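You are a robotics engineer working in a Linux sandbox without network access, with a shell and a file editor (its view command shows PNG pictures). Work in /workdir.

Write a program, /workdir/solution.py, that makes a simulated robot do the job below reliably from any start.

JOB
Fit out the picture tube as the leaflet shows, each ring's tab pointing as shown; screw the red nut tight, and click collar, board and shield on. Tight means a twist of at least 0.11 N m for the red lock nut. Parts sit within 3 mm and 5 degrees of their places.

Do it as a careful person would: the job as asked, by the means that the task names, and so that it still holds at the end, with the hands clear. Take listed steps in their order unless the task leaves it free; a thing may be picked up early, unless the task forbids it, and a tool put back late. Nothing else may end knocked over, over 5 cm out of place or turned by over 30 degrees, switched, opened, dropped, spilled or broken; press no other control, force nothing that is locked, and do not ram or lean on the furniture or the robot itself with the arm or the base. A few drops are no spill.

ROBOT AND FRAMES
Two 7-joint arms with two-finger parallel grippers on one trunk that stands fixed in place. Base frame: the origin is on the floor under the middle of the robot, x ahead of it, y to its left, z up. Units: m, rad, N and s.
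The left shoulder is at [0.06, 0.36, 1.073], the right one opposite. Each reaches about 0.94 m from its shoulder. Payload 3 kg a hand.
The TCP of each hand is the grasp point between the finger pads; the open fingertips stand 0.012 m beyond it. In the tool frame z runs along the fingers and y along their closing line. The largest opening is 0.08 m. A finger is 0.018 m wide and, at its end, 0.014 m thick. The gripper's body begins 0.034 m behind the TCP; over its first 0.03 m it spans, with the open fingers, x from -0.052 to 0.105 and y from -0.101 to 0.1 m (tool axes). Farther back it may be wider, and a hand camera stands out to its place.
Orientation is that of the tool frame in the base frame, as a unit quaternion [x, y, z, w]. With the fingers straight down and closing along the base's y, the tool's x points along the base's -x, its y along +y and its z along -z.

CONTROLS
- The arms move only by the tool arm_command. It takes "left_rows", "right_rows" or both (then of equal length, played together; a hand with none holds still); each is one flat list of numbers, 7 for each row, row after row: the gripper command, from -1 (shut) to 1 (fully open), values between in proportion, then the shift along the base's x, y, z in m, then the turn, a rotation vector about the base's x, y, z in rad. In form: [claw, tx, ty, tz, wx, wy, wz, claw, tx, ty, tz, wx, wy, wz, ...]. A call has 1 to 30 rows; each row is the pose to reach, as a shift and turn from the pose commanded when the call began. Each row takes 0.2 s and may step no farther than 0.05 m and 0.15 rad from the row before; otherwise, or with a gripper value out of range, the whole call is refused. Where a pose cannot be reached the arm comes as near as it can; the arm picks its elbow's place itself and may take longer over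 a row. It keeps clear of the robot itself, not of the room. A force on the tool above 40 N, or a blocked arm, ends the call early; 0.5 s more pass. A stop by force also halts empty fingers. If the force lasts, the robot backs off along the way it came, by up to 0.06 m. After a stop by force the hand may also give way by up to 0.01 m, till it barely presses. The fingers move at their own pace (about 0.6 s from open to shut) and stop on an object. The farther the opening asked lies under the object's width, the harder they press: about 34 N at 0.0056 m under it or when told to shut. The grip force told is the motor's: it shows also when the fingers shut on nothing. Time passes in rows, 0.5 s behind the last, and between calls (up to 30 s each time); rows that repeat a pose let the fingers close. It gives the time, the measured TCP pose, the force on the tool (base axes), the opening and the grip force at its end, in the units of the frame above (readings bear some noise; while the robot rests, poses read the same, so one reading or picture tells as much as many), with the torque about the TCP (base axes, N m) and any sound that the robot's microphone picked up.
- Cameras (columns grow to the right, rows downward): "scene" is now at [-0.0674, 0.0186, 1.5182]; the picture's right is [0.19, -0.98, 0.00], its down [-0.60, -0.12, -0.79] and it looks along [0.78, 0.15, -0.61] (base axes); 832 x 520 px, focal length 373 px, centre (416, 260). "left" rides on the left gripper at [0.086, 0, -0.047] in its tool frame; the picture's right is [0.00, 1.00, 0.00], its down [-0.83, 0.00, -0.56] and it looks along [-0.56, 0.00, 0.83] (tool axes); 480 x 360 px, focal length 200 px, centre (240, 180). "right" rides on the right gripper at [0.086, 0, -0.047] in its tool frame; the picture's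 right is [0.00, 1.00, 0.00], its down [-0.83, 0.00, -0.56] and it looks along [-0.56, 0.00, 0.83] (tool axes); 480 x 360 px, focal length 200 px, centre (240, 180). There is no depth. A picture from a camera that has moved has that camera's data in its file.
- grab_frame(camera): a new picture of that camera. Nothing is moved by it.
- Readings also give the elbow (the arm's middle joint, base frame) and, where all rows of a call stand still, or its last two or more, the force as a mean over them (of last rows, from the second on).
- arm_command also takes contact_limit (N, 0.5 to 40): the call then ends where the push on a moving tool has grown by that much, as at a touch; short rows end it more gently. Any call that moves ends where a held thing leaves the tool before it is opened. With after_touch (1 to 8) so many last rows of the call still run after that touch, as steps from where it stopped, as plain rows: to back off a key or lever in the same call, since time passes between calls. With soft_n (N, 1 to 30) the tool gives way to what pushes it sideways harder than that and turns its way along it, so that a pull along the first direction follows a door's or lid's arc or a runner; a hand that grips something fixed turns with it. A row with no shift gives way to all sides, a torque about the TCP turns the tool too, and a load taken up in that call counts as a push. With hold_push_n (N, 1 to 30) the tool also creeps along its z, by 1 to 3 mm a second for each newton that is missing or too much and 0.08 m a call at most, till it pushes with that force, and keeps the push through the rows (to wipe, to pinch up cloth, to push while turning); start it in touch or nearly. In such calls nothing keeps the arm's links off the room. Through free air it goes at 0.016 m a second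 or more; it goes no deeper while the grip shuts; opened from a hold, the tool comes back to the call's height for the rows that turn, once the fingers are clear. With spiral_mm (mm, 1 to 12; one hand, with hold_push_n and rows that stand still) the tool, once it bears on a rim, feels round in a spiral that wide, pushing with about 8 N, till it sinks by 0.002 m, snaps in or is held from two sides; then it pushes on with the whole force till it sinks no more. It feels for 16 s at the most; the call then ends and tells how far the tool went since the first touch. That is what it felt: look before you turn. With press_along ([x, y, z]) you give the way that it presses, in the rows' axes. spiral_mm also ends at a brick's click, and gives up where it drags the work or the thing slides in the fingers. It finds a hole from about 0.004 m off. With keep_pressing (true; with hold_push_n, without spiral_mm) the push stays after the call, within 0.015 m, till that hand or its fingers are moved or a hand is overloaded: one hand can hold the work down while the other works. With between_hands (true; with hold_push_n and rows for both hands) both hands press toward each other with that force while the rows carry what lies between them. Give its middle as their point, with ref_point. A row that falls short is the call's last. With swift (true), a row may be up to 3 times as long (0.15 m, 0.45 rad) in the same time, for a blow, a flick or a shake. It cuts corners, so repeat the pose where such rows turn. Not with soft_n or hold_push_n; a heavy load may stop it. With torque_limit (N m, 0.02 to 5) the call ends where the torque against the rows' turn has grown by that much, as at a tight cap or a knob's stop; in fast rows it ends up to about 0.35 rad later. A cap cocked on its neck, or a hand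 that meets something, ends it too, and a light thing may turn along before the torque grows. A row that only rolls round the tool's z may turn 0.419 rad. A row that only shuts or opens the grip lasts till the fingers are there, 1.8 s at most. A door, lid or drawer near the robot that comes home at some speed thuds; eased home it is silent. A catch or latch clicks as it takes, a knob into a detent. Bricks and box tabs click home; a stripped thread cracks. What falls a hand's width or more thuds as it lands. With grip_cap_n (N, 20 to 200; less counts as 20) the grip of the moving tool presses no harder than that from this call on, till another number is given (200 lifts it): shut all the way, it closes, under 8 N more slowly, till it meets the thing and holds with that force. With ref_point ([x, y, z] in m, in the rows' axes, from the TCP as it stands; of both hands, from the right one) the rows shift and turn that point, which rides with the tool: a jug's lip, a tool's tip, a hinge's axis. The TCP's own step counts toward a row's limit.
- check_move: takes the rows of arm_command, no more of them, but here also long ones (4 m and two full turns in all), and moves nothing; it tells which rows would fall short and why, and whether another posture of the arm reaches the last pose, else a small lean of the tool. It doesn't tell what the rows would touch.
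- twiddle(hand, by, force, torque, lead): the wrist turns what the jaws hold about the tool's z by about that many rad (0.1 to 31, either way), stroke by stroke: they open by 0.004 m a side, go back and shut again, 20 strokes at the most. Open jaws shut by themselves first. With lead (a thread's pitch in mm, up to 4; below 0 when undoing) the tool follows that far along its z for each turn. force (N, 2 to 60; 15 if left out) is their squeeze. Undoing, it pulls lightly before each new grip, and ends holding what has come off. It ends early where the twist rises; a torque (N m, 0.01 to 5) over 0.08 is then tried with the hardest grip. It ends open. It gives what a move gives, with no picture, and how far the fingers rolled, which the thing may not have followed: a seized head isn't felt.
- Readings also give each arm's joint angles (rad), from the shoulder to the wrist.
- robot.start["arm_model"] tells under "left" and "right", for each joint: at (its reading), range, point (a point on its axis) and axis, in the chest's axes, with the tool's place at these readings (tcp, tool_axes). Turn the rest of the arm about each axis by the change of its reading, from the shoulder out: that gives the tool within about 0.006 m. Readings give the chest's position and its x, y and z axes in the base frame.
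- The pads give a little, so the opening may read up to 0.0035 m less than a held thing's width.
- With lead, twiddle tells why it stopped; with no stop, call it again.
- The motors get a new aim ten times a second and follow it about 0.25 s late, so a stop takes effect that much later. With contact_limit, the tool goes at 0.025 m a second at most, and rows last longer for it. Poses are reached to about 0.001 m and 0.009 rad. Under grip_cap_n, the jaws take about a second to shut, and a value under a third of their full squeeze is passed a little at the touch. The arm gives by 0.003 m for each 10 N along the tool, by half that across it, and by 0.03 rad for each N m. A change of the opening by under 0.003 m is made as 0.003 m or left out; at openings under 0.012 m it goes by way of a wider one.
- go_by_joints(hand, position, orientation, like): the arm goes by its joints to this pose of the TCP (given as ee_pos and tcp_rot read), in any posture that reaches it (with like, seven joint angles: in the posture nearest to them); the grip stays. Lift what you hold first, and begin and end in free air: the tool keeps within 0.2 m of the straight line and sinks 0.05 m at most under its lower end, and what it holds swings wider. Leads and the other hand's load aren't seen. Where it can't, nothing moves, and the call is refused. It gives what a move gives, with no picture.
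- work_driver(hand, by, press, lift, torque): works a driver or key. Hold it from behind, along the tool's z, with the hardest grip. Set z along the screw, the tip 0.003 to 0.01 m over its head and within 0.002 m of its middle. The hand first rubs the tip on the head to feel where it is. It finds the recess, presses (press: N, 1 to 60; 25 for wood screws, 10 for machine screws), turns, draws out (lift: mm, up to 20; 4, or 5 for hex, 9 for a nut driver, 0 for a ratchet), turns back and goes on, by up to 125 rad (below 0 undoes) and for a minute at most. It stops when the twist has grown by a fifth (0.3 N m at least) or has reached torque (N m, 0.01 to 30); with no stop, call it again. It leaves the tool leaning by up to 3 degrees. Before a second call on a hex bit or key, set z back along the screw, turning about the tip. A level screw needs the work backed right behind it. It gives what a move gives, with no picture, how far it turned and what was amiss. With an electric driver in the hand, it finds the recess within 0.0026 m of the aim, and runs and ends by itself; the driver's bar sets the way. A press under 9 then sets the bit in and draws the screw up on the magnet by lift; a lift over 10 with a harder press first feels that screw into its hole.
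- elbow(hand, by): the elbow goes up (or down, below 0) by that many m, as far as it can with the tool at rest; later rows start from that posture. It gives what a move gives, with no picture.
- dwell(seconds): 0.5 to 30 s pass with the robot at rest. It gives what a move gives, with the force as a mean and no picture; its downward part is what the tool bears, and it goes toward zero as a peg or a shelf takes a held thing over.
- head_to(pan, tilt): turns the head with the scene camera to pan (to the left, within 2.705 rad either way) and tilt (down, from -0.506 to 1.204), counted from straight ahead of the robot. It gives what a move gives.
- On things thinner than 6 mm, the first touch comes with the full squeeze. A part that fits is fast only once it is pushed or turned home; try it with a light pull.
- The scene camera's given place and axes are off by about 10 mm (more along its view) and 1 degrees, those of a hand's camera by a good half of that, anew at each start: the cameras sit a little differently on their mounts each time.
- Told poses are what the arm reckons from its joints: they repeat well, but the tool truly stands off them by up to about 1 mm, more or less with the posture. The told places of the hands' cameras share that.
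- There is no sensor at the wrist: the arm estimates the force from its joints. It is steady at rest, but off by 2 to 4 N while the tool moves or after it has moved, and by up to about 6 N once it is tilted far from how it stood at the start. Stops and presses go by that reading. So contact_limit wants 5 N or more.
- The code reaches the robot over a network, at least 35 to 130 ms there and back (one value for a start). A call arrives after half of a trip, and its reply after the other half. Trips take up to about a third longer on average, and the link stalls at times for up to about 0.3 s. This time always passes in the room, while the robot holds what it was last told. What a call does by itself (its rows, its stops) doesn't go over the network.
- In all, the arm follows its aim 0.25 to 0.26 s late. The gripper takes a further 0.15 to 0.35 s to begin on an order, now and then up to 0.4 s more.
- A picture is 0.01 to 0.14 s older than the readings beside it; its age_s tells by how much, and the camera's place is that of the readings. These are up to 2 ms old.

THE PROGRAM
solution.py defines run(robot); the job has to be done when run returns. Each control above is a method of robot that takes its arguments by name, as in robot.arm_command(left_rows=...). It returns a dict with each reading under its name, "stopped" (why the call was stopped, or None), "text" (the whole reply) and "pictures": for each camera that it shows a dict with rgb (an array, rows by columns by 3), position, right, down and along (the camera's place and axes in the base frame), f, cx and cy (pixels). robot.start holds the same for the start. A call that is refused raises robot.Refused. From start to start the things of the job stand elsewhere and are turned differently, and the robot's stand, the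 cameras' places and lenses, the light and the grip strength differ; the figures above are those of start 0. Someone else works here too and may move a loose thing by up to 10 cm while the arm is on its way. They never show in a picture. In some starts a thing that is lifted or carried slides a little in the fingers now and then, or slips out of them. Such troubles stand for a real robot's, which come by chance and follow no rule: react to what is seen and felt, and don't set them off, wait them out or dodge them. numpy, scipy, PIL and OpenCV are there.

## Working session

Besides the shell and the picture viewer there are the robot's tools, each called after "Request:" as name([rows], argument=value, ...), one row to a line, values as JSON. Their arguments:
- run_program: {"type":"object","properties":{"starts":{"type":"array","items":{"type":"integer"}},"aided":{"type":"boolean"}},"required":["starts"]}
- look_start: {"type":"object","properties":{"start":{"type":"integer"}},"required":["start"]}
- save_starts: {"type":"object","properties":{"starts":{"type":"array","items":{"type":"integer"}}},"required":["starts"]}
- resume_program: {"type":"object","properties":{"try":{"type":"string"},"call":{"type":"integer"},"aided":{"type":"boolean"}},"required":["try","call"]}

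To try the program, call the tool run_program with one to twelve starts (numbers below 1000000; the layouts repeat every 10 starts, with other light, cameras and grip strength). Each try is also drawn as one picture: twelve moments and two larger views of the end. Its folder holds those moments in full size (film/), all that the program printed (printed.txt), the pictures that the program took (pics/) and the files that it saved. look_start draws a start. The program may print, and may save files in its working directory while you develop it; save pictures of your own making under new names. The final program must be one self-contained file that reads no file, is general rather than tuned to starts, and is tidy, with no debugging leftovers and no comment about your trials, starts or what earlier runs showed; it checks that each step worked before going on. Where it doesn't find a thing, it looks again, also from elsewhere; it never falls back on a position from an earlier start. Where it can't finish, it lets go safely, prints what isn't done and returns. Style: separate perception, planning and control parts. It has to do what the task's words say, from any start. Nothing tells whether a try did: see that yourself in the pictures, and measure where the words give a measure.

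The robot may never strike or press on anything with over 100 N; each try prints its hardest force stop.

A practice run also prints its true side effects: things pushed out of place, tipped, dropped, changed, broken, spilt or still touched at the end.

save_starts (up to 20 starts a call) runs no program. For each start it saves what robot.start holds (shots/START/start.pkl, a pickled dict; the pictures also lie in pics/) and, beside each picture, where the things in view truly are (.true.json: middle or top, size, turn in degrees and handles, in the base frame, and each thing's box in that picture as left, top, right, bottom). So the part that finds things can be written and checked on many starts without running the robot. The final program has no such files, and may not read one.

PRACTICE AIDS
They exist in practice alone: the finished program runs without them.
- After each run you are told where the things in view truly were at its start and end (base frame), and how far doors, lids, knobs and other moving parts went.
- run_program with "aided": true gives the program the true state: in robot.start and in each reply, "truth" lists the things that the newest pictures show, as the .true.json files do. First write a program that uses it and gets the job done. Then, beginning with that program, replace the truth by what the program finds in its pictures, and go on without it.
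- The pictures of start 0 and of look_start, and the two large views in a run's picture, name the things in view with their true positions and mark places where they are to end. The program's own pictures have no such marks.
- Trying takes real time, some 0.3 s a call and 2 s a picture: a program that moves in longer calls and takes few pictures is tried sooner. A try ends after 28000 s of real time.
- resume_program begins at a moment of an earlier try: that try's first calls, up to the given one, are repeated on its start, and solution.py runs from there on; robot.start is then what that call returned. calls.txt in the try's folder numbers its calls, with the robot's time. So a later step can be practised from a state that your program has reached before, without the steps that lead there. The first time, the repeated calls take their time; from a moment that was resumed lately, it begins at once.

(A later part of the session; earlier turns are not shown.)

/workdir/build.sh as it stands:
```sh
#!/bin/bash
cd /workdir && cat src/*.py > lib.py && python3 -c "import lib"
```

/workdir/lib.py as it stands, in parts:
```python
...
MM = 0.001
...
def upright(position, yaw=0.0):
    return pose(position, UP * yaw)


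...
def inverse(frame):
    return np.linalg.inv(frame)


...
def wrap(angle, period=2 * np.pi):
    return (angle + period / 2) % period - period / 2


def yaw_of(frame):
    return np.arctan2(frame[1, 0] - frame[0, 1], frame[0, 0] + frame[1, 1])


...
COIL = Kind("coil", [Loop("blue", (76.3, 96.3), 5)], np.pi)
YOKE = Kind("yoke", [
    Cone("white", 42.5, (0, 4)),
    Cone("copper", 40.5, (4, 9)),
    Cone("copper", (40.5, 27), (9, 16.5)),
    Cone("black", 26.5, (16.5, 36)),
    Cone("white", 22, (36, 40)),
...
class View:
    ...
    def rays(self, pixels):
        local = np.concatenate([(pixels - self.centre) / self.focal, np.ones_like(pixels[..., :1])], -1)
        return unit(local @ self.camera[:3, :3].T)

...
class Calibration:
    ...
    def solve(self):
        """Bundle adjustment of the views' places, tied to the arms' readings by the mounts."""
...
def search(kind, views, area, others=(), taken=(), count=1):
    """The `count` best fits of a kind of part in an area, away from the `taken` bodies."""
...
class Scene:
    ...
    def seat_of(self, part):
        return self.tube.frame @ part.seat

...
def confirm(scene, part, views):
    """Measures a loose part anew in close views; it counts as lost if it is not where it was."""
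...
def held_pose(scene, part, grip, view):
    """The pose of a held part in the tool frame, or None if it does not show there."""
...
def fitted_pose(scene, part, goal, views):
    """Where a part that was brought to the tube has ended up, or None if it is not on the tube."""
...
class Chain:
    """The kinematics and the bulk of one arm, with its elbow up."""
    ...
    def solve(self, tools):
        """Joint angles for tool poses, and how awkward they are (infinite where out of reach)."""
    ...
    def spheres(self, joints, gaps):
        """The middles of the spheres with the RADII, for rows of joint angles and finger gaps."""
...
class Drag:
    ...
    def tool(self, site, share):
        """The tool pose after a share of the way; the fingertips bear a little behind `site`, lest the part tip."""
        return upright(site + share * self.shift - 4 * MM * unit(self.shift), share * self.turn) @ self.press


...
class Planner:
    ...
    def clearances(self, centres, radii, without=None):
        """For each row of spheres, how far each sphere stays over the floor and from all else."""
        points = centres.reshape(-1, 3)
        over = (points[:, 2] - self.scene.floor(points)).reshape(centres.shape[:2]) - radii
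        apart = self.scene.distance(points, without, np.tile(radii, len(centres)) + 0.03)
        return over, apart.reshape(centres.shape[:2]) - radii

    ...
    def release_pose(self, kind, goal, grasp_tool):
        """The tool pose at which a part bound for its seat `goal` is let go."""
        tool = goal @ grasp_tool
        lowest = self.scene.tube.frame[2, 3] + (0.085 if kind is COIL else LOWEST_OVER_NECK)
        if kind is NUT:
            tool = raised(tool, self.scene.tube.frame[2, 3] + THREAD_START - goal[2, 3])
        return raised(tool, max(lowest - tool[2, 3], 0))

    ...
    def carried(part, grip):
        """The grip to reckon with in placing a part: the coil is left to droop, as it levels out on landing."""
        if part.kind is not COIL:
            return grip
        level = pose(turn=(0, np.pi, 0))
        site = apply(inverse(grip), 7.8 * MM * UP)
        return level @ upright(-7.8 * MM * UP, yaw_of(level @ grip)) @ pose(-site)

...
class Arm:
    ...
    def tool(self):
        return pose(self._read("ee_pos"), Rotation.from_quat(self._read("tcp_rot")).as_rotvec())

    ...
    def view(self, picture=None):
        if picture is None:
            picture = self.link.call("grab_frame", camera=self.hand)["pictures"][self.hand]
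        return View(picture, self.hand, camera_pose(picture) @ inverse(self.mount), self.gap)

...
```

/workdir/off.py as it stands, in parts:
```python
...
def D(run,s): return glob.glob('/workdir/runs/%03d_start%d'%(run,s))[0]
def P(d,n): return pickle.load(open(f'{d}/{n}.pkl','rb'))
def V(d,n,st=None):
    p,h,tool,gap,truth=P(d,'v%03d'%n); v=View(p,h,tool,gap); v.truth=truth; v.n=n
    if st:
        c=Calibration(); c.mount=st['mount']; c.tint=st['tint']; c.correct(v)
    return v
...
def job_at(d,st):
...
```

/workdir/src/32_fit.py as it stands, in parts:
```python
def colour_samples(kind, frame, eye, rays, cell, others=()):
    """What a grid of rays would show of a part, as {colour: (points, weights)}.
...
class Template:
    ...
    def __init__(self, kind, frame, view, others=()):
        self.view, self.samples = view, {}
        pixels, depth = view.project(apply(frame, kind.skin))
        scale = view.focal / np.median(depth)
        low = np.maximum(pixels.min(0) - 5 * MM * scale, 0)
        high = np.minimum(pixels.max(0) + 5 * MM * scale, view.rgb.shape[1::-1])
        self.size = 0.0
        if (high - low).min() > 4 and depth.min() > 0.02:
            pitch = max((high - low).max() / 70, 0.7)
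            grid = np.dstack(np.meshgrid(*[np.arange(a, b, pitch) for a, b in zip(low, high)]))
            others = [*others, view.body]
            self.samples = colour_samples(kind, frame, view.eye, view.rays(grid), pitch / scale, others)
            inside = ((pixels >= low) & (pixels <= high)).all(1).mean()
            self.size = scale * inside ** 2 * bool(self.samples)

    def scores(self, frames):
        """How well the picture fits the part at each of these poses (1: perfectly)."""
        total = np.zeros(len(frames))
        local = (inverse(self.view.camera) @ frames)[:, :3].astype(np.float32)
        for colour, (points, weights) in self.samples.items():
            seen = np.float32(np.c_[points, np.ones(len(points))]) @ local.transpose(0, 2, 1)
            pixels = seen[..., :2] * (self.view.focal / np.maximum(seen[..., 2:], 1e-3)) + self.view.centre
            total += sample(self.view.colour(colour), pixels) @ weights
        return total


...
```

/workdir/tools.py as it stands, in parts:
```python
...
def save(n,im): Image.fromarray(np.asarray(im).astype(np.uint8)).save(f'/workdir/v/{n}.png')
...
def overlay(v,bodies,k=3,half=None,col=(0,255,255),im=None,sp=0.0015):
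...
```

```bash
cd /workdir; cut -c1-230 runs/018_start7/log.txt | head -150
```

```text
   0 c0   SURVEY
  36 c26   find_things v14 tube [615, -300, 861]; coil [768, -63, 858]; yoke [826, -218, 863]; purple ring [486, -432, 875]; spacer [444, -576, 876]; green ring [441, -481, 875]; spacer [490, -527, 875]; yellow ring [395, -529, 87
  36 c26  GAUGE_TUBE
  74 c33   track_tube v17 [614.6, -299.3, 859.0] y129 t0 ERR [-1.4 -0.4 -1. ] yaw 0 tilt 0 | 0.57/0.83
  74 c33  FIT coil
  74 c33   ATTEMPT coil
  74 c33    APPROACH coil
  79 c35        r elbow {'by': 0.15} [674.8, -51.8, 957.0] F [1.1, 1.6, 0.8] gap 0.0239 J3 0.22 ['right hand out of reach, approached as far as the arm can: row 1']
  82 c38        r elbow {'by': 0.15} [675.2, -52.3, 912.2] F [0.5, -0.7, -0.7] gap 0.0239 J3 0.307 ['right hand out of reach, approached as far as the arm can: row 1']
  82 c39     confirm v19 coil [768.2, -63.6, 859.0] y-43 t0 ERR [-0.8 -0.6 -1. ] yaw -0 tilt 0 | 0.86/0.87 0.87/0.86 0.81/0.84 0.82/0.85
  82 c39    TAKE coil right yaw 95 lean 0 cost 0.4 goal [0.615, -0.299, 0.881]
  86 c42       r arm_com {'contact_limit': 6} [675.4, -52.0, 871.2] F [0.3, 1.6, 0.2] gap 0.0239 J3 0.288 ['stopped in row 6 (right hand): TOUCH']
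  91 c47     held_pose v20 coil [765.7, -64.3, 893.8] y-44 t8 ERR [-0.7 -0.7 -1.3] yaw 0 tilt 8 d[ 1.7  0.5 11.5 -7.9  0.2  0.6] | 0.85/0.87 0.89/0.90
  91 c47    LINE_UP
  98 c49     held_pose v21 coil [612.8, -297.1, 1114.2] y-51 t11 ERR [-0.5 -0.8 -0.9] yaw 0 tilt 11 d[-0.2  1.1  5.2 -3.3  0.4  0.1] | 0.88/0.95 0.69/0.21
  98 c49     track_tube v21 [615.0, -299.4, 859.0] y129 t0 ERR [-1.  -0.5 -1. ] yaw 0 tilt 0 | 0.62/0.73
 101 c52    PUT_ON
 108 c53       r arm_com {'contact_limit': 6} [525.2, -274.8, 989.7] F [0.0, 0.8, -0.2] gap 0.009 J3 0.185 []
 110 c54       r arm_com {'contact_limit': 6} [525.6, -274.8, 939.7] F [1.5, 2.6, -1.0] gap 0.009 J3 0.187 []
 113 c57    fitted_pose v22 coil [613.5, -298.5, 880.9] y-51 t0 ERR [-0.5 -0.6 -1.1] yaw -0 tilt 0 off[-1.5  0.9 -0.   0.2  0.2 -0.2] | 0.89/0.86 0.87/0.87 0.87/0.77 0.53/0.41
 113 c57  APPROACH board
 122 c61   confirm v24 board [835.1, -457.1, 858.4] y-88 t0 ERR [-0.9 -0.1 -1.3] yaw 0 tilt 0 | 0.59/0.78 0.60/0.78 0.52/0.78 0.53/0.78
 122 c61  TAKE board right yaw 180 lean 15 cost 5.1 goal [0.729, -0.119, 0.86]
 127 c64     r arm_com {'contact_limit': 6} [834.6, -436.2, 873.0] F [1.2, 2.1, 4.5] gap 0.0701 J3 0.009 []
 132 c68   held_pose v25 board [835.5, -457.5, 902.7] y-87 t1 ERR [-0.5 -0.3 -1.1] yaw 1 tilt 1 d[ 0.2 -0.4 -0.1  0.2  0.8 -0.1] | 0.60/0.81 0.57/0.78
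 132 c68  SET_DOWN
 137 c70   held_pose v26 board [728.6, -119.1, 888.2] y-88 t3 ERR [-0.3 -0.8 -0.6] yaw 0 tilt 4 d[-1.  -0.1  1.1  0.  -3.3  0.1] | 0.59/0.75 0.63/0.48
 140 c72     r arm_com {'contact_limit': 6} [728.2, -97.8, 873.5] F [0.0, 0.1, 1.7] gap 0.0552 J3 0.103 ['stopped in row 6 (right hand): TOUCH']
 144 c75  FIT yoke
 144 c75   ATTEMPT yoke
 144 c75    APPROACH yoke
 147 c77        r elbow {'by': 0.15} [821.2, -224.9, 1028.5] F [1.2, 1.1, -0.6] gap 0.0421 J3 0.365 ['right hand out of reach, approached as far as the arm can: row 1']
 150 c80        r elbow {'by': 0.15} [822.2, -224.5, 983.5] F [0.9, 0.8, 1.0] gap 0.0421 J3 0.304 ['right hand out of reach, approached as far as the arm can: row 1']
 150 c81     confirm v28 yoke [829.2, -221.6, 862.0] y29 t5 ERR [-0.4 -0.9 -1.1] yaw -7 tilt 4 | 0.59/0.57 0.65/0.71 0.64/0.70 0.59/0.55 0.65/0.70 0.62/0.71
 150 c81    TAKE yoke right yaw 150 lean 0 cost 2.1 goal [0.615, -0.299, 0.963]
 155 c84       r arm_com {'contact_limit': 6} [823.0, -224.6, 942.8] F [1.1, 1.3, 1.3] gap 0.0421 J3 0.264 []
 159 c88     held_pose v29 yoke [829.3, -221.0, 909.4] y30 t6 ERR [-0.5 -1.  -0.8] yaw -6 tilt 4 d[ 0.5 -1.3  0.1  0.8  0.1 -0.5] | 0.65/0.61 0.67/0.63
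 159 c88    LINE_UP
 170 c91     held_pose v30 yoke [615.2, -301.2, 1094.8] y129 t1 ERR [ 0.2 -0.5 -1.2] yaw -6 tilt 2 d[-1.  -0.2 -0.1  0.1 -1.1 -0. ] | 0.67/0.59 0.68/0.56
 170 c91     track_tube v30 [615.5, -299.9, 859.0] y129 t0 ERR [-0.5 -0.9 -1. ] yaw 0 tilt 0 | 0.61/0.69
 172 c93    PUT_ON
 178 c94       r arm_com {'contact_limit': 6} [616.2, -300.4, 1049.0] F [3.4, 0.4, -1.9] gap 0.0286 J3 -0.038 ['stopped in row 27 (right hand): TOUCH']
 181 c97    fitted_pose v31 yoke [615.5, -299.7, 969.7] y136 t2 ERR [-0.5 -0.6  0.7] yaw -0 tilt 2 off[-0.   0.2  6.7 -1.8  0.1  6.5] | 0.66/0.47 0.72/0.63 0.71/0.63 0.51/0.37
 184 c99    fitted_pose v32 yoke [615.3, -299.4, 968.3] y135 t0 ERR [-0.7 -1.2 -0.7] yaw -1 tilt 2 off[-0.2  0.5  5.3 -0.3  0.   6.1] | 0.69/0.51 0.76/0.61 0.74/0.61 0.55/0.43
 190 c101   fitted_pose v33 yoke [615.5, -299.9, 967.1] y135 t0 ERR [-0.3 -1.7 -1.9] yaw -1 tilt 2 off[-0.   0.   4.1 -0.3  0.3  5.7] | 0.68/0.57 0.71/0.60 0.71/0.60 0.70/0.58
 190 c101  RECOVER
 194 c102  ATTEMPT yoke
 194 c102   APPROACH yoke
 200 c106    confirm v35 yoke [615.3, -298.9, 968.8] y136 t0 ERR [-0.7 -0.9 -0.2] yaw -0 tilt 2 | 0.77/0.66 0.77/0.75 0.76/0.75 0.74/0.60 0.74/0.63 0.74/0.60
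 200 c106   TAKE yoke right yaw 210 lean 0 cost 1.8 goal [0.616, -0.3, 0.963]
 208 c111      r arm_com {'contact_limit': 6} [614.8, -299.2, 1049.7] F [-0.1, -1.1, 2.1] gap 0.0435 J3 -0.054 []
 212 c115    held_pose v36 yoke [614.5, -298.9, 1015.5] y135 t1 ERR [-1.2 -1.2 -0.5] yaw -1 tilt 2 d[ 0.8  0.6 -0.2 -0.4  0.6  0.2] | 0.64/0.62 0.68/0.59
 212 c115   LINE_UP
 214 c117    held_pose v37 yoke [615.6, -300.1, 1094.8] y129 t0 ERR [-1.6 -1.2 -0.2] yaw -1 tilt 1 d[-0.2  0.2 -0.1 -0.2 -0.2 -0.1] | 0.68/0.63 0.67/0.62
 214 c117    track_tube v37 [615.2, -300.3, 859.0] y129 t0 ERR [-0.7 -1.4 -1. ] yaw 0 tilt 0 | 0.57/0.70
 218 c120   PUT_ON
 222 c121      r arm_com {'contact_limit': 6} [614.1, -299.1, 1083.4] F [1.6, -0.1, -3.4] gap 0.0286 J3 -0.044 ['stopped in row 20 (right hand): TOUCH']
 233 c122      r arm_com {'hold_push_n': 8, 'spiral_mm': 4} [614.3, -297.7, 1044.4] F [0.2, 1.2, -1.3] gap 0.0286 J3 -0.04 ['the right tool went since the first touch: [-0.0003, 0.0012, -0.0005]', 'stopped in row 10 (right hand): 
 234 c123      r arm_com {'contact_limit': 6} [614.5, -297.8, 1044.4] F [0.3, 0.8, -0.6] gap 0.0286 J3 -0.04 []
 237 c126   fitted_pose v38 yoke [615.3, -300.3, 963.3] y127 t1 ERR [-0.6 -1.8 -0.7] yaw -2 tilt 0 off[ 0.   0.   0.3 -0.9  0.2 -1.8] | 0.81/0.64 0.77/0.67 0.77/0.65 0.57/0.37
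 237 c126 FIT purple ring
 237 c126  ATTEMPT purple ring
 237 c126   APPROACH purple ring
 243 c130    confirm v40 purple ring [486.0, -431.9, 876.4] y137 t0 ERR [-1.4 -0.8  0.5] yaw -0 tilt 0 | 0.82/0.91 0.82/0.91 0.66/0.92 0.66/0.93
 243 c130   TAKE purple ring right yaw 225 lean 18 cost 1.4 goal [0.615, -0.3, 1.003]
 249 c135      r arm_com {'contact_limit': 6} [489.2, -431.4, 887.7] F [0.7, 0.9, 2.6] gap 0.0566 J3 -0.171 []
 254 c139    held_pose v41 purple ring [486.0, -432.3, 923.0] y137 t0 ERR [-1.4 -0.2  0. ] yaw -0 tilt 0 d[ 0.2 -0.4  0.1  0.1 -0.3 -0.2] | 0.86/0.89 0.87/0.89
 254 c139   LINE_UP
 259 c141    held_pose v42 purple ring [615.8, -301.0, 1086.8] y40 t0 ERR [-0.5 -0.2 -0.1] yaw 1 tilt 0 d[-0.  -0.1 -0.   0.2  0.4 -0.4] | 0.94/0.77 0.92/0.77
 259 c141    track_tube v42 [615.5, -299.7, 859.0] y129 t0 ERR [-0.5 -0.7 -1. ] yaw 0 tilt 0 | 0.67/0.65
 260 c142   PUT_ON
 263 c143      r arm_com {'contact_limit': 6} [615.6, -303.2, 1042.6] F [2.6, 0.6, 2.0] gap 0.0412 J3 -0.037 []
 266 c146   fitted_pose v43 purple ring [615.6, -300.0, 1005.1] y39 t0 ERR [-0.6 -0.3  1.3] yaw -0 tilt 0 off[ 0.  -0.3  2.2  0.4 -0.  -0.4] | 0.87/0.90 0.88/0.92 0.86/0.90 0.79/0.82
 266 c146 FIT spacer
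 266 c146  ATTEMPT spacer
 266 c146   APPROACH spacer
 270 c148       r elbow {'by': 0.15} [446.9, -576.4, 972.0] F [1.8, 3.1, -0.4] gap 0.0532 J3 -0.333 ['right hand out of reach, approached as far as the arm can: row 1']
 272 c151    confirm v45 spacer [444.5, -575.5, 875.7] y-44 t0 ERR [-1.5 -0.5 -0.2] yaw 0 tilt 0 | 0.81/0.88 0.81/0.88 0.79/0.92 0.78/0.92
 272 c151   TAKE spacer right yaw 30 lean 18 cost 1.1 goal [0.616, -0.3, 1.007]
 278 c156      r arm_com {'contact_limit': 6} [447.8, -576.0, 886.4] F [-0.2, 1.4, 0.4] gap 0.0532 J3 -0.293 []
 283 c160    held_pose v46 spacer [444.6, -575.9, 922.8] y-45 t3 ERR [-0.5 -0.9 -0.1] yaw 0 tilt 0 d[-0.2 -0.4 -0.3  0.1 -2.4  0. ] | 0.33/0.59 0.45/0.25
 283 c160   LINE_UP
 287 c162    held_pose v47 spacer [615.8, -299.3, 1086.5] y-51 t0 ERR [-0.2 -0.3 -0.4] yaw 0 tilt 3 d[ 0.  -0.1 -0.   0.1 -0.4  0. ] | 0.66/0.69 0.73/0.72
 287 c162    track_tube v47 [615.5, -300.1, 859.0] y129 t0 ERR [-0.5 -1.2 -1. ] yaw 0 tilt 0 | 0.69/0.67
 289 c164   PUT_ON
 292 c165      r arm_com {'contact_limit': 6} [619.2, -301.1, 1042.3] F [0.6, 1.0, 1.3] gap 0.0374 J3 -0.016 []
 295 c168   fitted_pose v48 spacer [616.1, -300.6, 1009.7] y-51 t6 ERR [-1.1 -0.4  1.8] yaw 0 tilt 0 off[ 0.5 -0.4  2.5 -5.5 -3.5 -0. ] | 0.74/0.88 0.74/0.98 0.74/0.86 0.73/0.80
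 298 c170   fitted_pose v49 spacer [615.7, -300.2, 1007.8] y-51 t0 ERR [-1.3 -0.2 -0.1] yaw 0 tilt 0 off[ 0.1 -0.   0.6 -0.   0.1 -0. ] | 0.78/0.86 0.79/0.86 0.82/0.89 0.74/0.75
 298 c170 FIT green ring
 298 c170  ATTEMPT green ring
 298 c170   APPROACH green ring
 303 c172       r elbow {'by': 0.15} [443.0, -481.1, 972.0] F [1.7, -0.3, 0.9] gap 0.0564 J3 -0.34 ['right hand out of reach, approached as far as the arm can: row 1']
 306 c175       r elbow {'by': 0.15} [443.2, -481.5, 926.2] F [1.5, 0.5, 0.6] gap 0.0564 J3 -0.319 ['right hand out of reach, approached as far as the arm can: row 1']
 306 c176    confirm v51 green ring [440.7, -480.6, 875.8] y137 t0 ERR [-0.8 -0.5 -0.1] yaw -0 tilt 0 | 0.86/0.90 0.85/0.91 0.69/0.93 0.68/0.93
 306 c176   TAKE green ring right yaw 210 lean 18 cost 1.2 goal [0.616, -0.3, 1.011]
 310 c179      r arm_com {'contact_limit': 6} [443.8, -481.7, 887.2] F [1.0, -0.5, 0.6] gap 0.0564 J3 -0.316 []
 314 c183    held_pose v52 green ring [440.0, -480.9, 923.0] y137 t1 ERR [-0.5 -0.8 -0. ] yaw -0 tilt 1 d[ 0.4 -0.5 -0.1  0.3 -0.6  0.1] | 0.83/0.78 0.83/0.80
 314 c183   LINE_UP
 318 c185    held_pose v53 green ring [615.9, -299.9, 1087.1] y129 t0 ERR [-0.8 -1.1 -0.8] yaw 0 tilt 0 d[ 0.1 -0.1 -0.1  0.   0.3  0.1] | 0.90/0.84 0.88/0.83
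 318 c185    track_tube v53 [615.3, -300.2, 859.0] y129 t0 ERR [-0.7 -1.2 -1. ] yaw 0 tilt 0 | 0.67/0.67
 322 c188   PUT_ON
 324 c189      r arm_com {'contact_limit': 6} [618.7, -301.0, 1042.3] F [-0.9, -0.9, -0.7] gap 0.0417 J3 -0.103 []
 327 c192   fitted_pose v54 green ring [615.3, -300.3, 1012.1] y130 t0 ERR [-0.5 -0.6 -0.8] yaw -0 tilt 0 off[ 0.  -0.1  0.7  0.   0.   0.5] | 0.87/0.81 0.87/0.83 0.85/0.84 0.76/0.77
 327 c192 FIT spacer
 327 c192  ATTEMPT spacer
 327 c192   APPROACH spacer
 332 c194       r elbow {'by': 0.15} [490.0, -530.0, 971.9] F [-0.3, -0.2, -0.1] gap 0.0538 J3 -0.319 ['right hand out of reach, approached as far as the arm can: row 1']
 335 c197       r elbow {'by': 0.15} [490.7, -530.2, 926.2] F [-0.3, 0.1, -0.5] gap 0.0538 J3 -0.34 ['right hand out of reach, approached as far as the arm can: row 1']
 335 c198    confirm v56 spacer [490.3, -526.8, 875.6] y-44 t0 ERR [-0.7  0.2 -0.3] yaw 0 tilt 0 | 0.81/0.89 0.86/0.89 0.80/0.93 0.79/0.93
 335 c198   TAKE spacer right yaw 330 lean 18 cost 1.1 goal [0.615, -0.3, 1.016]
 340 c201      r arm_com {'contact_limit': 6} [491.6, -529.4, 887.1] F [-0.9, 0.2, 2.8] gap 0.0538 J3 -0.325 []
 344 c205    held_pose v57 spacer [490.3, -527.4, 921.7] y-44 t1 ERR [-0.7 -0.3 -1.2] yaw 0 tilt 0 d[ 0.3 -0.4  0.   0.  -0.5  0. ] | 0.58/0.64 0.59/0.60
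 344 c205   LINE_UP
 348 c207    held_pose v58 spacer [615.6, -301.1, 1086.8] y-51 t2 ERR [-0.4 -1.  -0.1] yaw 0 tilt 1 d[-0.1 -0.2 -0.3 -0.  -1.9 -0. ] | 0.48/0.66 0.45/0.67
 348 c207    track_tube v58 [615.4, -299.9, 859.0] y129 t0 ERR [-0.6 -0.9 -1. ] yaw 0 tilt 0 | 0.68/0.64
 351 c210   PUT_ON
 354 c211      r arm_com {'contact_limit': 6} [616.2, -303.6, 1042.2] F [0.5, -0.9, 2.0] gap 0.0377 J3 -0.077 []
 357 c214   fitted_pose v59 spacer [615.7, -300.6, 1017.4] y-51 t2 ERR [-0.4 -0.6  0.4] yaw 0 tilt 0 off[ 0.3 -0.6  1.8  1.  -2.2 -0. ] | 0.85/0.72 0.86/0.88 0.85/0.77 0.85/0.62
 357 c214 FIT yellow ring
 357 c214  ATTEMPT yellow ring
 357 c214   APPROACH yellow ring
 363 c216       r elbow {'by': 0.15} [397.0, -530.3, 973.3] F [0.5, -1.5, -0.8] gap 0.0567 J3 -0.419 ['right hand out of reach, approached as far as the arm can: row 1']
 365 c219       r elbow {'by': 0.15} [397.7, -530.5, 927.7] F [-0.1, 1.7, -0.7] gap 0.0567 J3 -0.442 ['right hand out of reach, approached as far as the arm can: row 1']
 365 c220    confirm v61 yellow ring [394.9, -529.2, 876.5] y137 t0 ERR [-0.6 -0.1  0.6] yaw -0 tilt 0 | 0.90/0.90 0.90/0.90 0.85/0.93 0.84/0.93
 365 c220   TAKE yellow ring right yaw 195 lean 18 cost 1.5 goal [0.615, -0.3, 1.02]
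 372 c225      r arm_com {'contact_limit': 6} [397.3, -530.7, 887.2] F [0.7, 3.0, 2.1] gap 0.0567 J3 -0.445 []
 376 c229    held_pose v62 yellow ring [394.4, -529.7, 923.6] y137 t0 ERR [-1.1 -0.6  0.7] yaw -0 tilt 0 d[ 0.7 -0.5  0.   0.4 -0.  -0. ] | 0.83/0.83 0.83/0.81
 376 c229   LINE_UP
 380 c231    held_pose v63 yellow ring [615.4, -300.2, 1087.0] y-141 t0 ERR [-0.4 -0.9  0.2] yaw 0 tilt 0 d[ 0.1 -0.  -0.1 -0.2  0.4  0.2] | 0.76/0.86 0.78/0.85
 380 c231    track_tube v63 [615.3, -300.4, 859.0] y129 t0 ERR [-0.7 -1.5 -1. ] yaw 0 tilt 0 | 0.58/0.70
 383 c233   PUT_ON
 386 c234      r arm_com {'contact_limit': 6} [617.0, -297.5, 1042.2] F [1.0, 0.9, -0.4] gap 0.0417 J3 -0.134 []
 388 c237   fitted_pose v64 yellow ring [615.2, -300.4, 1020.4] y-141 t0 ERR [-0.6 -1.1 -0.5] yaw -0 tilt 0 off[-0.1  0.1  0.6  0.  -0.1 -0.7] | 0.79/0.90 0.80/0.91 0.84/0.91 0.81/0.90
 388 c237 FIT spacer
 388 c237  ATTEMPT spacer
 388 c237   APPROACH spacer
 398 c240       r elbow {'by': 0.15} [536.9, -480.8, 971.1] F [1.3, 1.4, -1.0] gap 0.0538 J3 -0.361 ['right hand out of reach, approached as far as the arm can: row 1']
 400 c243       r elbow {'by': 0.15} [537.2, -481.0, 926.3] F [1.8, 0.3, 1.2] gap 0.0538 J3 -0.328 ['right hand out of reach, approached as far as the arm can: row 1']
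 400 c244    confirm v66 spacer [535.6, -478.2, 875.6] y-45 t0 ERR [-1.4 -0.2 -0.3] yaw 0 tilt 0 | 0.83/0.87 0.80/0.86 0.79/0.93 0.78/0.91
 400 c244   TAKE spacer right yaw 345 lean 18 cost 1.1 goal [0.615, -0.3, 1.024]
 407 c249      r arm_com {'contact_limit': 6} [536.4, -480.2, 887.3] F [1.8, 2.5, -0.4] gap 0.0538 J3 -0.377 []
 411 c253    held_pose v67 spacer [535.8, -479.2, 922.1] y-45 t1 ERR [-0.3 -0.2 -0.8] yaw 0 tilt 0 d[ 0.2 -0.3 -0.  -0.  -1.1 -0. ] | 0.58/0.67 0.60/0.72
 411 c253   LINE_UP
 414 c255    held_pose v68 spacer [615.9, -301.4, 1087.0] y-51 t1 ERR [-0.1 -1.5 -0.9] yaw 0 tilt 2 d[-0.5 -0.2 -0.   0.1  1.5  0. ] | 0.50/0.69 0.50/0.66
 414 c255    track_tube v68 [615.4, -300.4, 859.0] y129 t0 ERR [-0.6 -1.4 -1. ] yaw 0 tilt 0 | 0.67/0.66
 416 c256   PUT_ON
 419 c257      r arm_com {'contact_limit': 6} [616.3, -301.6, 1042.2] F [1.8, 2.6, 1.8] gap 0.0374 J3 -0.206 []
 421 c260   fitted_pose v69 spacer [615.5, -300.6, 1025.0] y-51 t0 ERR [-0.5 -0.6  0.1] yaw 0 tilt 0 off[ 0.1 -0.1  1.   0.3  0.1  0. ] | 0.82/0.81 0.90/0.75 0.90/0.77 0.79/0.74
 421 c260 FIT nut
 421 c260  ATTEMPT nut
```

```bash
cd /workdir; for s in 7 5 9; do echo == $s; awk '/FIT nut/{f=1} f' runs/018_start$s/log.txt | grep -v elbow | cut -c1-260 | head -26; done; echo == 1; tail -12 runs/018_start1/log.txt | cut -c1-220
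```

```text
== 7
 421 c260 FIT nut
 421 c260  ATTEMPT nut
 421 c260   APPROACH nut
 430 c266    confirm v71 nut [398.6, -623.8, 876.6] y-56 t0 ERR [-1.5  0.3  1.1] yaw 0 tilt 0 | 0.79/0.94 0.78/0.96 0.64/0.94 0.65/0.95
 430 c266   TAKE nut right yaw 15 lean 10 cost 0.9 goal [0.615, -0.3, 1.028]
 434 c269      r arm_com {'contact_limit': 6} [399.9, -624.6, 890.1] F [0.6, -0.1, 1.6] gap 0.0533 J3 -0.63 []
 439 c273    held_pose v72 nut [398.0, -624.4, 923.0] y-56 t0 ERR [-1.   0.7  0.5] yaw 0 tilt 0 d[ 0.5 -0.4  0.2  0.3 -0.   0.1] | 0.89/0.72 0.87/0.72
 439 c273   LINE_UP
 443 c275    held_pose v73 nut [615.8, -300.1, 1086.8] y-51 t0 ERR [-1.3 -0.1  0.3] yaw 0 tilt 1 d[-0.  -0.1  0.1 -0.   0.1 -0. ] | 0.90/0.77 0.87/0.80
 443 c275    track_tube v73 [615.3, -300.2, 859.0] y129 t0 ERR [-0.7 -1.3 -1. ] yaw 0 tilt 0 | 0.64/0.66
 445 c276   PUT_ON
 448 c277      r arm_com {'contact_limit': 6} [617.0, -300.4, 1047.5] F [2.1, 1.3, 0.3] gap 0.0386 J3 -0.195 ['stopped in row 11 (right hand): TOUCH']
 450 c279   TIGHTEN nut
 454 c281    track_tube v74 [615.2, -300.3, 859.0] y129 t0 ERR [-0.8 -1.3 -1. ] yaw 0 tilt 0 | 0.54/0.63
 459 c285      r arm_com {'contact_limit': 6} [615.3, -300.8, 1045.8] F [0.2, 0.6, 1.8] gap 0.0505 J3 -0.136 []
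 526 c286      r twiddle {'by': 22, 'force': 15, 'torque': 0.22, 'lead': 1.0} [615.8, -300.4, 1042.0] F [0.5, -0.6, -0.5] gap 0.0603 J3 -0.031 ['fingers rolled: 17.977', 'strokes: 7']
 527 c288   fitted_pose v75 nut [615.6, -300.1, 1029.4] y-51 t2 ERR [-0.4  0.1 -0.1] yaw 0 tilt 0 off[ 0.3  0.2  1.2 -1.6  0.2 -0. ] | 0.86/0.83 0.88/0.88 0.91/0.89 0.05/0.26
 527 c288  RECOVER
 529 c289  ATTEMPT nut
 529 c289   APPROACH nut
 537 c293    confirm v77 nut [615.5, -300.5, 1028.4] y-48 t0 ERR [-0.5 -0.4 -1.1] yaw 0 tilt 0 | 0.82/0.86 0.82/0.85 0.83/0.82 0.81/0.81
 537 c293   TAKE nut right yaw 135 lean -18 cost 1.7 goal [0.615, -0.3, 1.028]
 541 c296      r arm_com {'contact_limit': 6} [615.8, -303.9, 1041.4] F [1.6, 0.0, -0.3] gap 0.0533 J3 -0.182 []
 545 c300    held_pose v78 nut [615.4, -293.1, 1070.7] y-48 t6 ERR [-0.6  6.4 -5.8] yaw 0 tilt 0 d[-5.8 -0.3  6.5 -0.6  5.3  0.2] | 0.53/0.38 0.71/0.64
 545 c300   LINE_UP
 547 c302    held_pose v79 nut [615.1, -299.7, 1087.4] y-51 t0 ERR [ 0.1  7.3 -5.1] yaw 0 tilt 12 dNONE | 0.56/0.48 0.59/0.52
== 5
 354 c213 FIT nut
 354 c213  ATTEMPT nut
 354 c213   APPROACH nut
 360 c217    confirm v61 nut [773.2, -236.8, 876.1] y5 t0 ERR [-0.9 -0.8  0.6] yaw 0 tilt 0 | 0.77/0.96 0.78/0.96 0.64/0.96 0.66/0.96
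 360 c217   TAKE nut right yaw 60 lean -18 cost 0.9 goal [0.694, 0.132, 1.028]
 367 c222      r arm_com {'contact_limit': 6} [772.3, -239.0, 887.2] F [0.4, -0.7, 0.8] gap 0.0534 J3 0.049 []
 372 c226    held_pose v62 nut [773.2, -236.6, 922.7] y5 t1 ERR [ 0.1 -0.5 -0.8] yaw 0 tilt 0 d[ 0.6 -0.   0.3 -0.1  1.6  0. ] | 0.86/0.73 0.78/0.93
 372 c226   LINE_UP
 376 c228    held_pose v63 nut [694.3, 132.7, 1086.8] y4 t0 ERR [ 0.2 -0.3 -0.7] yaw 0 tilt 1 d[-0.  -0.   0.  -0.   0.1  0. ] | 0.88/0.73 0.85/0.73
 376 c228    track_tube v63 [694.2, 132.0, 859.2] y-96 t0 ERR [ 0.2  0.1 -0.8] yaw -0 tilt 0 | 0.63/0.62
 378 c230   PUT_ON
 382 c231      r arm_com {'contact_limit': 6} [693.0, 129.5, 1044.6] F [-0.9, -0.1, 1.4] gap 0.0388 J3 0.103 ['stopped in row 11 (right hand): TOUCH']
 384 c233   TIGHTEN nut
 392 c237    track_tube v64 [694.2, 131.7, 859.2] y-96 t0 ERR [ 0.2 -0.1 -0.8] yaw -0 tilt 0 | 0.61/0.60
 396 c239      l arm_com {'contact_limit': 6} [694.1, 131.8, 1046.7] F [-0.1, -0.5, 0.5] gap 0.0534 J3 0.333 []
 463 c240      l twiddle {'by': 22, 'force': 15, 'torque': 0.22, 'lead': 1.0} [694.0, 131.2, 1043.2] F [-0.2, 0.3, 0.7] gap 0.0602 J3 0.677 ['fingers rolled: 18.675', 'strokes: 7']
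 465 c242   fitted_pose v65 nut [694.1, 132.2, 1028.3] y4 t0 ERR [ 0.   0.1 -1.2] yaw 0 tilt 0 off[-0.  -0.  -0.1  0.4  0.2 -0. ] | 0.79/0.81 0.79/0.86 0.77/0.85 0.73/0.85
 465 c242  RECOVER
 467 c243  ATTEMPT nut
 467 c243   APPROACH nut
 476 c249    confirm v67 nut [693.8, 131.3, 1029.5] y6 t0 ERR [-0.3 -0.8  0. ] yaw 0 tilt 0 | 0.84/0.73 0.84/0.72 0.82/0.71 0.82/0.69
 476 c249   TAKE nut left yaw 285 lean -18 cost 2.4 goal [0.694, 0.132, 1.028]
 481 c252      l arm_com {'contact_limit': 6} [692.8, 134.1, 1042.4] F [-0.8, 1.1, 1.3] gap 0.0534 J3 0.358 []
 485 c256    held_pose v68 nut [694.3, 130.5, 1076.4] y6 t0 ERR [ 0.1 -1.5 -0.1] yaw 0 tilt 0 d[-0.5 -0.2  0.1 -0.3 -0.2  0.1] | 0.57/0.82 0.71/0.56
 485 c256   LINE_UP
 488 c259    held_pose v69 nut [694.2, 131.5, 1087.4] y4 t1 ERR [ 0.1 -1.5 -0.1] yaw 0 tilt 0 d[-0.2 -0.1  0.1  0.  -0.4 -0. ] | 0.54/0.79 0.81/0.57
== 9
 385 c236 FIT nut
 385 c236  ATTEMPT nut
 385 c236   APPROACH nut
 392 c240    confirm v66 nut [743.7, -225.9, 874.5] y6 t0 ERR [ 0.6  0.1 -1. ] yaw 0 tilt 0 | 0.76/0.84 0.76/0.87 0.74/0.85 0.72/0.90
 392 c240   TAKE nut left yaw 135 lean 32 cost 3.3 goal [0.724, 0.167, 1.028]
 398 c245      l arm_com {'contact_limit': 6} [740.6, -223.9, 885.4] F [2.5, 1.4, 1.9] gap 0.0537 J3 0.173 []
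 403 c249    held_pose v67 nut [744.0, -226.1, 922.0] y6 t2 ERR [ 2.   0.8 -1.5] yaw 0 tilt 0 d[ 0.2  0.  -0.7 -0.1 -2.1 -0.1] | 0.68/0.66 0.71/0.75
 403 c249   LINE_UP
 417 c254    held_pose v68 nut [724.5, 166.4, 1087.3] y-42 t1 ERR [ 1.4 -0.4 -0.2] yaw 0 tilt 2 d[ 0.5  0.2 -0.3 -0.   0.6 -0. ] | 0.89/0.73 0.90/0.73
 417 c254    track_tube v68 [724.4, 166.1, 858.4] y178 t0 ERR [ 1.2  0.3 -1.6] yaw -0 tilt 0 | 0.63/0.71
 417 c254    FAILED the nut sits badly in the fingers
 417 c254  RECOVER
 419 c255   FAILED there is no room to put the nut down
== 1
  65 c32    APPROACH coil
  70 c36     confirm v19 coil [674.5, 439.8, 859.4] y174 t0 ERR [ 0.5 -0.2 -0.6] yaw 0 tilt 0 | 0.91/0.92 0.92/0.93 0.86/0.89 0.86/0.91
  70 c36    TAKE coil left yaw 95 lean 0 cost 0.4 goal [0.729, 0.195, 0.88]
  76 c41       l arm_com {'contact_limit': 6} [594.8, 392.7, 872.6] F [0.3, 1.6, 2.1] gap 0.0243 J3 0.168 ['stopped in row 7 (left hand): TOUCH']
  81 c46     held_pose v20 coil [675.1, 435.8, 903.7] y173 t1 ERR [ 0.2 -2.2 -2.3] yaw -0 tilt 1 d[-3.8 -0.   4.1  0.1 -1.   1. ] | 0.00/0.80 0.95/0.92
  81 c46    LINE_UP
  86 c48        l elbow {'by': 0.15} [650.6, 147.4, 1144.6] F [0.8, 1.8, -1.6] gap 0.0089 J3 0.367 ['left hand out of reach, approached as far as the arm can: row 1']
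  86 c49     held_pose v21 coil [728.4, 195.0, 1126.3] y176 t2 ERR [ 0.5 -2.9 -2.7] yaw 0 tilt 1 d[-0.4 -0.2  1.7  1.  -0.1  0.1] | 0.95/0.93 0.91/0.94
  86 c49     track_tube v21 [728.3, 194.6, 858.5] y176 t0 ERR [-0.  -0.3 -1.5] yaw 0 tilt 0 | 0.60/0.83
  86 c49     FAILED the coil sits badly in the fingers
  86 c49   RECOVER
  88 c50    FAILED there is no room to put the coil down
```

```bash
cd /workdir; cat > lg.py <<'E'
"compact log: only notable lines. usage: lg.py run start [from-pattern] [-a]"
import sys,re,glob,numpy as np
run=int(sys.argv[1]); starts=sys.argv[2].split(',') if len(sys.argv)>2 and sys.argv[2]!='*' else [d.split('start')[1] for d in sorted(glob.glob('runs/%03d_start*'%run))]
pat=sys.argv[3] if len(sys.argv)>3 else ''; full='-a' in sys.argv; lim=int(sys.argv[-1]) if len(sys.argv)>4 and sys.argv[-1].isdigit() else 999
for s in starts:
    print('==',s); on=not pat; n=0
    for l in open('runs/%03d_start%s/log.txt'%(run,s)):
        l=re.sub(r' +',' ',l.rstrip()); on=on or bool(re.search(pat,l))
        if not on: continue
        show=full or bool(re.search('FAILED|RECOVER|LOST|NONE|DRAG|SET_DOWN|FIND|spiral|snap|twiddle|held thing|leant|blocked|NOTE',l))
        m=re.search(r'ERR \[(.*?)\] yaw (\S+)',l)
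        if m:
            e=np.array(m[1].split(),float); show|=np.abs(e).max()>2.2 or abs(float(m[2]))>2.5
        if show and n<lim:
            n+=1; l=l.replace("arm_com ","").replace("'contact_limit': 6","cl").replace("stopped in row","row").replace(" (right hand)","").replace(" (left hand)","")
            print(l[:300 if 'spiral' in l or 'twiddle' in l else 200])
E
python3 lg.py 18 5,9 | head -50; grep -h "TAKE" runs/018_start5/log.txt runs/018_start9/log.txt | cut -c1-80
```

```text
== 5
 84 c44 held_pose v20 coil [688.9, 391.0, 907.5] y84 t0 ERR [-0.2 -0. 1.5] yaw -1 tilt 1 dNONE | 0.00/0.74 0.00/0.86
 89 c46 held_pose v21 coil [694.6, 132.4, 1129.8] y84 t0 ERR [-1.4 0.4 1.8] yaw -1 tilt 0 dNONE | 0.00/0.76 0.00/0.93
 202 c118 fitted_pose v38 spacer [693.5, 132.5, 1010.7] y24 t9 ERR [-0.3 -0.2 2.8] yaw 0 tilt 0 off[-0.3 0.8 3.3 -8. 3.6 -0. ] | 0.60/0.55 0.80/0.84 0.77/0.77 0.68/0.76
 350 c209 r {'hold_push_n': 8, 'spiral_mm': 4} [691.4, 128.3, 1039.6] F [-0.3, 0.0, 2.8] gap 0.0374 J3 0.068 ['the right tool went since the first touch: [-0.0013, -0.0022, -0.01]', 'row 10: it sank and bears again, or is held from two sides']
 463 c240 l twiddle {'by': 22, 'force': 15, 'torque': 0.22, 'lead': 1.0} [694.0, 131.2, 1043.2] F [-0.2, 0.3, 0.7] gap 0.0602 J3 0.677 ['fingers rolled: 18.675', 'strokes: 7']
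 465 c242 RECOVER
 488 c259 track_tube v69 [694.2, 131.7, 859.2] y-96 t0 ERR [ 0.2 -0.1 -0.8] yaw -0 tilt 0 LOST | 0.16/0.16
 488 c259 FAILED the tube does not show where it stood
 488 c259 RECOVER
 490 c260 SET_DOWN
 494 c263 held_pose v70 nut [739.8, 292.7, 894.0] y-55 t1 ERR [ 0.7 -0.2 -2.5] yaw 0 tilt 92 dNONE | -0.06/0.19 0.24/0.23
 501 c268 FIND tube
 509 c272 find_things v72 tube LOST | 0.19/0.33 0.17/0.30
 540 c292 find_things v80 tube LOST; nut LOST; collar [705, -239, 877]; board [853, 463, 860]; shield [623, -218, 867]; ring board [716, -138, 860] | 0.24/0.36 0.20/0.34 0.09/0.11 0.09/0.10 0.46/0.83 
 578 c310 find_things v88 tube LOST; nut LOST; collar [706, -239, 876]; board [854, 463, 859]; shield [623, -217, 866]; ring board [716, -138, 861] | 0.24/0.36 0.20/0.34 0.05/0.14 0.07/0.19 0.04/0.04 
 578 c310 FAILED the tube was not found
 578 c310 RECOVER
 592 c311 FIND tube
 602 c315 find_things v90 tube LOST | 0.20/0.33 0.17/0.30
 632 c334 find_things v98 tube LOST; nut LOST; collar [706, -239, 876]; board [853, 463, 860]; shield [623, -218, 867]; ring board [716, -138, 860] | 0.24/0.35 0.20/0.33 0.07/0.11 0.09/0.12 0.47/0.81 
 669 c352 find_things v106 tube LOST; nut LOST; collar [706, -239, 876]; board [854, 463, 859]; shield [623, -217, 866]; ring board [716, -138, 860] | 0.25/0.37 0.21/0.35 0.08/0.05 0.09/0.04 0.03/0.05
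 669 c352 FAILED the tube was not found
 669 c352 RECOVER
 685 c353 FIND tube
 695 c357 find_things v108 tube LOST | 0.20/0.35 0.17/0.32
 724 c375 find_things v116 tube LOST; nut LOST; collar [706, -239, 876]; board [853, 463, 860]; shield [623, -217, 867]; ring board [716, -138, 860] | 0.23/0.35 0.20/0.34 0.08/0.11 0.10/0.11 0.46/0.78
 762 c393 find_things v124 tube LOST; nut LOST; collar [705, -239, 876]; board [854, 463, 859]; shield [623, -217, 866]; ring board [716, -138, 860] | 0.24/0.36 0.21/0.34 0.03/0.04 0.04/0.04 0.10/0.02
 762 c393 FAILED the tube was not found
 762 c393 RECOVER
 776 c394 FIND tube
 785 c398 find_things v126 tube LOST | 0.21/0.33 0.17/0.30
 814 c416 find_things v134 tube LOST; nut LOST; collar [706, -239, 876]; board [853, 463, 860]; shield [623, -218, 867]; ring board [716, -138, 860] | 0.24/0.35 0.20/0.34 0.08/0.10 0.09/0.10 0.07/0.06
 853 c434 find_things v142 tube LOST; nut LOST; collar [706, -239, 876]; board [854, 463, 859]; shield [623, -217, 865]; ring board [716, -138, 860] | 0.23/0.37 0.20/0.36 0.03/0.14 0.05/0.08 0.07/0.05
 853 c434 FAILED the tube was not found
 853 c434 RECOVER
== 9
 81 c45 held_pose v20 coil [668.8, 409.4, 906.3] y2 t0 ERR [-0.2 1.4 0.3] yaw 1 tilt 1 dNONE | 0.00/0.85 0.00/0.80
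 86 c48 held_pose v21 coil [722.5, 166.2, 1129.3] y-2 t0 ERR [-0.4 2.2 1.3] yaw 2 tilt 1 dNONE | 0.00/0.83 0.00/0.95
 122 c70 held_pose v25 yoke [934.5, 204.8, 909.3] y79 t4 ERR [ 0.7 -0.7 -0.8] yaw 2 tilt 4 dNONE | 0.64/0.40 0.62/0.41
 122 c70 SET_DOWN
 126 c73 held_pose v26 yoke [790.1, 362.4, 889.7] y86 t0 ERR [ 0.1 -0.7 -0.3] yaw 2 tilt 0 dNONE | 0.64/0.40 0.65/0.42
 172 c96 l {'hold_push_n': 8, 'spiral_mm': 4} [721.2, 164.8, 1043.6] F [-0.2, 1.1, -0.4] gap 0.0286 J3 -0.23 ['the left tool went since the first touch: [-0.001, -0.0006, -0.0001]', 'row 10: it sank and bears again, or is held from two sides']
 248 c146 fitted_pose v42 spacer [724.3, 166.3, 1010.8] y18 t12 ERR [1.7 0.5 2.8] yaw 0 tilt 0 off[ 0.3 0.5 4.2 -4.3 11.1 -0. ] | 0.62/0.59 0.61/0.83 0.66/0.79 0.41/0.40
 357 c217 fitted_pose v59 yellow ring [723.7, 167.7, 1021.0] y-89 t3 ERR [0.9 1.4 0.5] yaw 4 tilt 0 off[ 0.2 0.9 1.9 -3.1 0.9 3.1] | 0.85/0.69 0.88/0.80 0.75/0.74 -0.07/0.18
 377 c230 held_pose v63 spacer [723.5, 167.5, 1085.7] y-2 t0 ERR [ 0.5 0.5 -1.2] yaw 0 tilt 1 dNONE | 0.35/0.48 0.51/0.46
 385 c236 fitted_pose v64 spacer [723.7, 167.0, 1021.9] y-2 t0 ERR [-0.2 -0. -3. ] yaw 0 tilt 0 off[ 0.1 0.1 -1.5 -0.2 0.3 -0. ] | 0.61/0.76 0.55/0.77 0.32/0.31 0.33/0.35
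 417 c254 FAILED the nut sits badly in the fingers
 417 c254 RECOVER
 419 c255 FAILED there is no room to put the nut down
  74 c36    TAKE coil left yaw 265 lean 0 cost 0.3 goal [0.695, 0.132, 0.881]
 110 c58    TAKE yoke left yaw 135 lean 0 cost 1.8 goal [0.694, 0.132, 0.963]
 139 c76    TAKE purple ring left yaw 225 lean 18 cost 1.1 goal [0.695, 0.132, 1
 177 c99    TAKE spacer right yaw 150 lean 18 cost 1.7 goal [0.694, 0.131, 1.007
 218 c125   TAKE green ring right yaw 135 lean -18 cost 1.4 goal [0.694, 0.132, 
 252 c147   TAKE spacer right yaw 150 lean 18 cost 1.2 goal [0.694, 0.132, 1.016
 288 c171   TAKE yellow ring right yaw 210 lean 18 cost 1.6 goal [0.694, 0.132, 
 327 c194   TAKE spacer right yaw 75 lean -18 cost 1.2 goal [0.693, 0.132, 1.024
 360 c217   TAKE nut right yaw 60 lean -18 cost 0.9 goal [0.694, 0.132, 1.028]
 476 c249   TAKE nut left yaw 285 lean -18 cost 2.4 goal [0.694, 0.132, 1.028]
  72 c37    TAKE coil left yaw -85 lean 0 cost 0.4 goal [0.723, 0.166, 0.88]
 110 c61    TAKE yoke left yaw 225 lean -42 cost 3.6 goal [0.79, 0.363, 0.859]
 138 c82    TAKE yoke left yaw 210 lean 0 cost 2.0 goal [0.723, 0.166, 0.962]
 190 c106   TAKE purple ring left yaw 210 lean 18 cost 1.4 goal [0.724, 0.166, 1
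 226 c129   TAKE spacer left yaw 150 lean 18 cost 1.5 goal [0.723, 0.167, 1.007]
 264 c153   TAKE green ring left yaw 45 lean 18 cost 1.1 goal [0.724, 0.166, 1.0
 296 c176   TAKE spacer left yaw 180 lean 18 cost 1.1 goal [0.724, 0.167, 1.015]
 334 c201   TAKE yellow ring left yaw 345 lean 18 cost 1.4 goal [0.724, 0.166, 1
 365 c221   TAKE spacer left yaw 210 lean 10 cost 1.8 goal [0.724, 0.167, 1.023]
 392 c240   TAKE nut left yaw 135 lean 32 cost 3.3 goal [0.724, 0.167, 1.028]
```

```bash
cd /workdir; python3 - <<'E'
p='src/32_fit.py'; s=open(p).read()
old=s[s.index('        scale = view.focal / np.median(depth)'):s.index('    def scores')]
new='''        scale = view.focal / max(np.median(depth), 0.03)
        low = np.maximum(pixels.min(0) - 5 * MM * scale, 0)
        high = np.minimum(pixels.max(0) + 5 * MM * scale, view.rgb.shape[1::-1])
        inside = ((pixels >= low) & (pixels <= high)).all(1).mean()
        self.size = 0.0
        if (high - low).min() > 4 and inside > 0:
            pitch = max((high - low).max() / 70, 0.7)
            grid = np.dstack(np.meshgrid(*[np.arange(a, b, pitch) for a, b in zip(low, high)]))
            others = [*others, view.body]
            self.samples = colour_samples(kind, frame, view.eye, view.rays(grid), pitch / scale, others)
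            self.size = scale * inside ** 2 * bool(self.samples)

'''
s=s.replace(old,new); open(p,'w').write(s)
E
./build.sh; cat > t.py <<'E'
from off import *
d=D(18,7)
ims=[]
for name,n in (('confirm',28),('held_pose',29),('held_pose',30),('fitted_pose',31)):
    st,b=P(d,name+'%03d'%n); j=job_at(d,st); sc=j.scene; p=sc.parts[b[0]]
    if name=='confirm':
        vs=[V(d,k,st) for k in b[1]]; p.views=[V(d,k,st) for k in b[2]]; confirm(sc,p,vs); f=p.frame
    elif name=='held_pose':
        vs=[V(d,b[2],st)]; f=vs[0].tool@held_pose(sc,p,b[1],vs[0])
    else:
        vs=[V(d,k,st) for k in b[2]]; f=fitted_pose(sc,p,b[1],vs)
    for v in vs: ims.append(overlay(v,[(YOKE.shape,f)],3,220))
save('a',grid(ims,3))
d=D(18,1); st,b=P(d,'track_tube021'); j=job_at(d,st); sc=j.scene; pl=j.planner; p=sc.parts[0]; arm=j.arms[0]
st2,b2=P(d,'held_pose021'); v=V(d,21,st); g=held_pose(sc,p,b2[1],v); print(g, pl.carried(p,g))
goal=sc.seat_of(p); goal=goal if abs(wrap(yaw_of(goal)-yaw_of(v.tool@g)))<1 else goal@upright((0,0,0),np.pi)
rel=pl.release_pose(COIL,goal,inverse(pl.carried(p,g))); print(rel)
q,strain=arm.chain.solve(rel[None]); o,a=pl.clearances(arm.chain.spheres(q,0.009),Chain.RADII,p); print(strain,o.min(),a.min(),Chain.HAND[a.argmin()])
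E
OMP_NUM_THREADS=1 python3 t.py
```

```text
[[ 0.106 -0.994  0.02   0.044]
 [-0.994 -0.106  0.019  0.08 ]
 [-0.017 -0.022 -1.     0.018]
 [ 0.     0.     0.     1.   ]] [[ 0.106 -0.994  0.     0.044]
 [-0.994 -0.106  0.     0.08 ]
 [ 0.    -0.    -1.     0.016]
 [ 0.     0.     0.     1.   ]]
[[-0.043  0.999  0.002  0.651]
 [ 0.999  0.043 -0.     0.148]
 [-0.     0.002 -1.     0.943]
 [ 0.     0.     0.     1.   ]]
[0.] 0.07255377428786114 0.0006957936902701606 [ 0.016  0.086 -0.083  0.017  0.   ]
```

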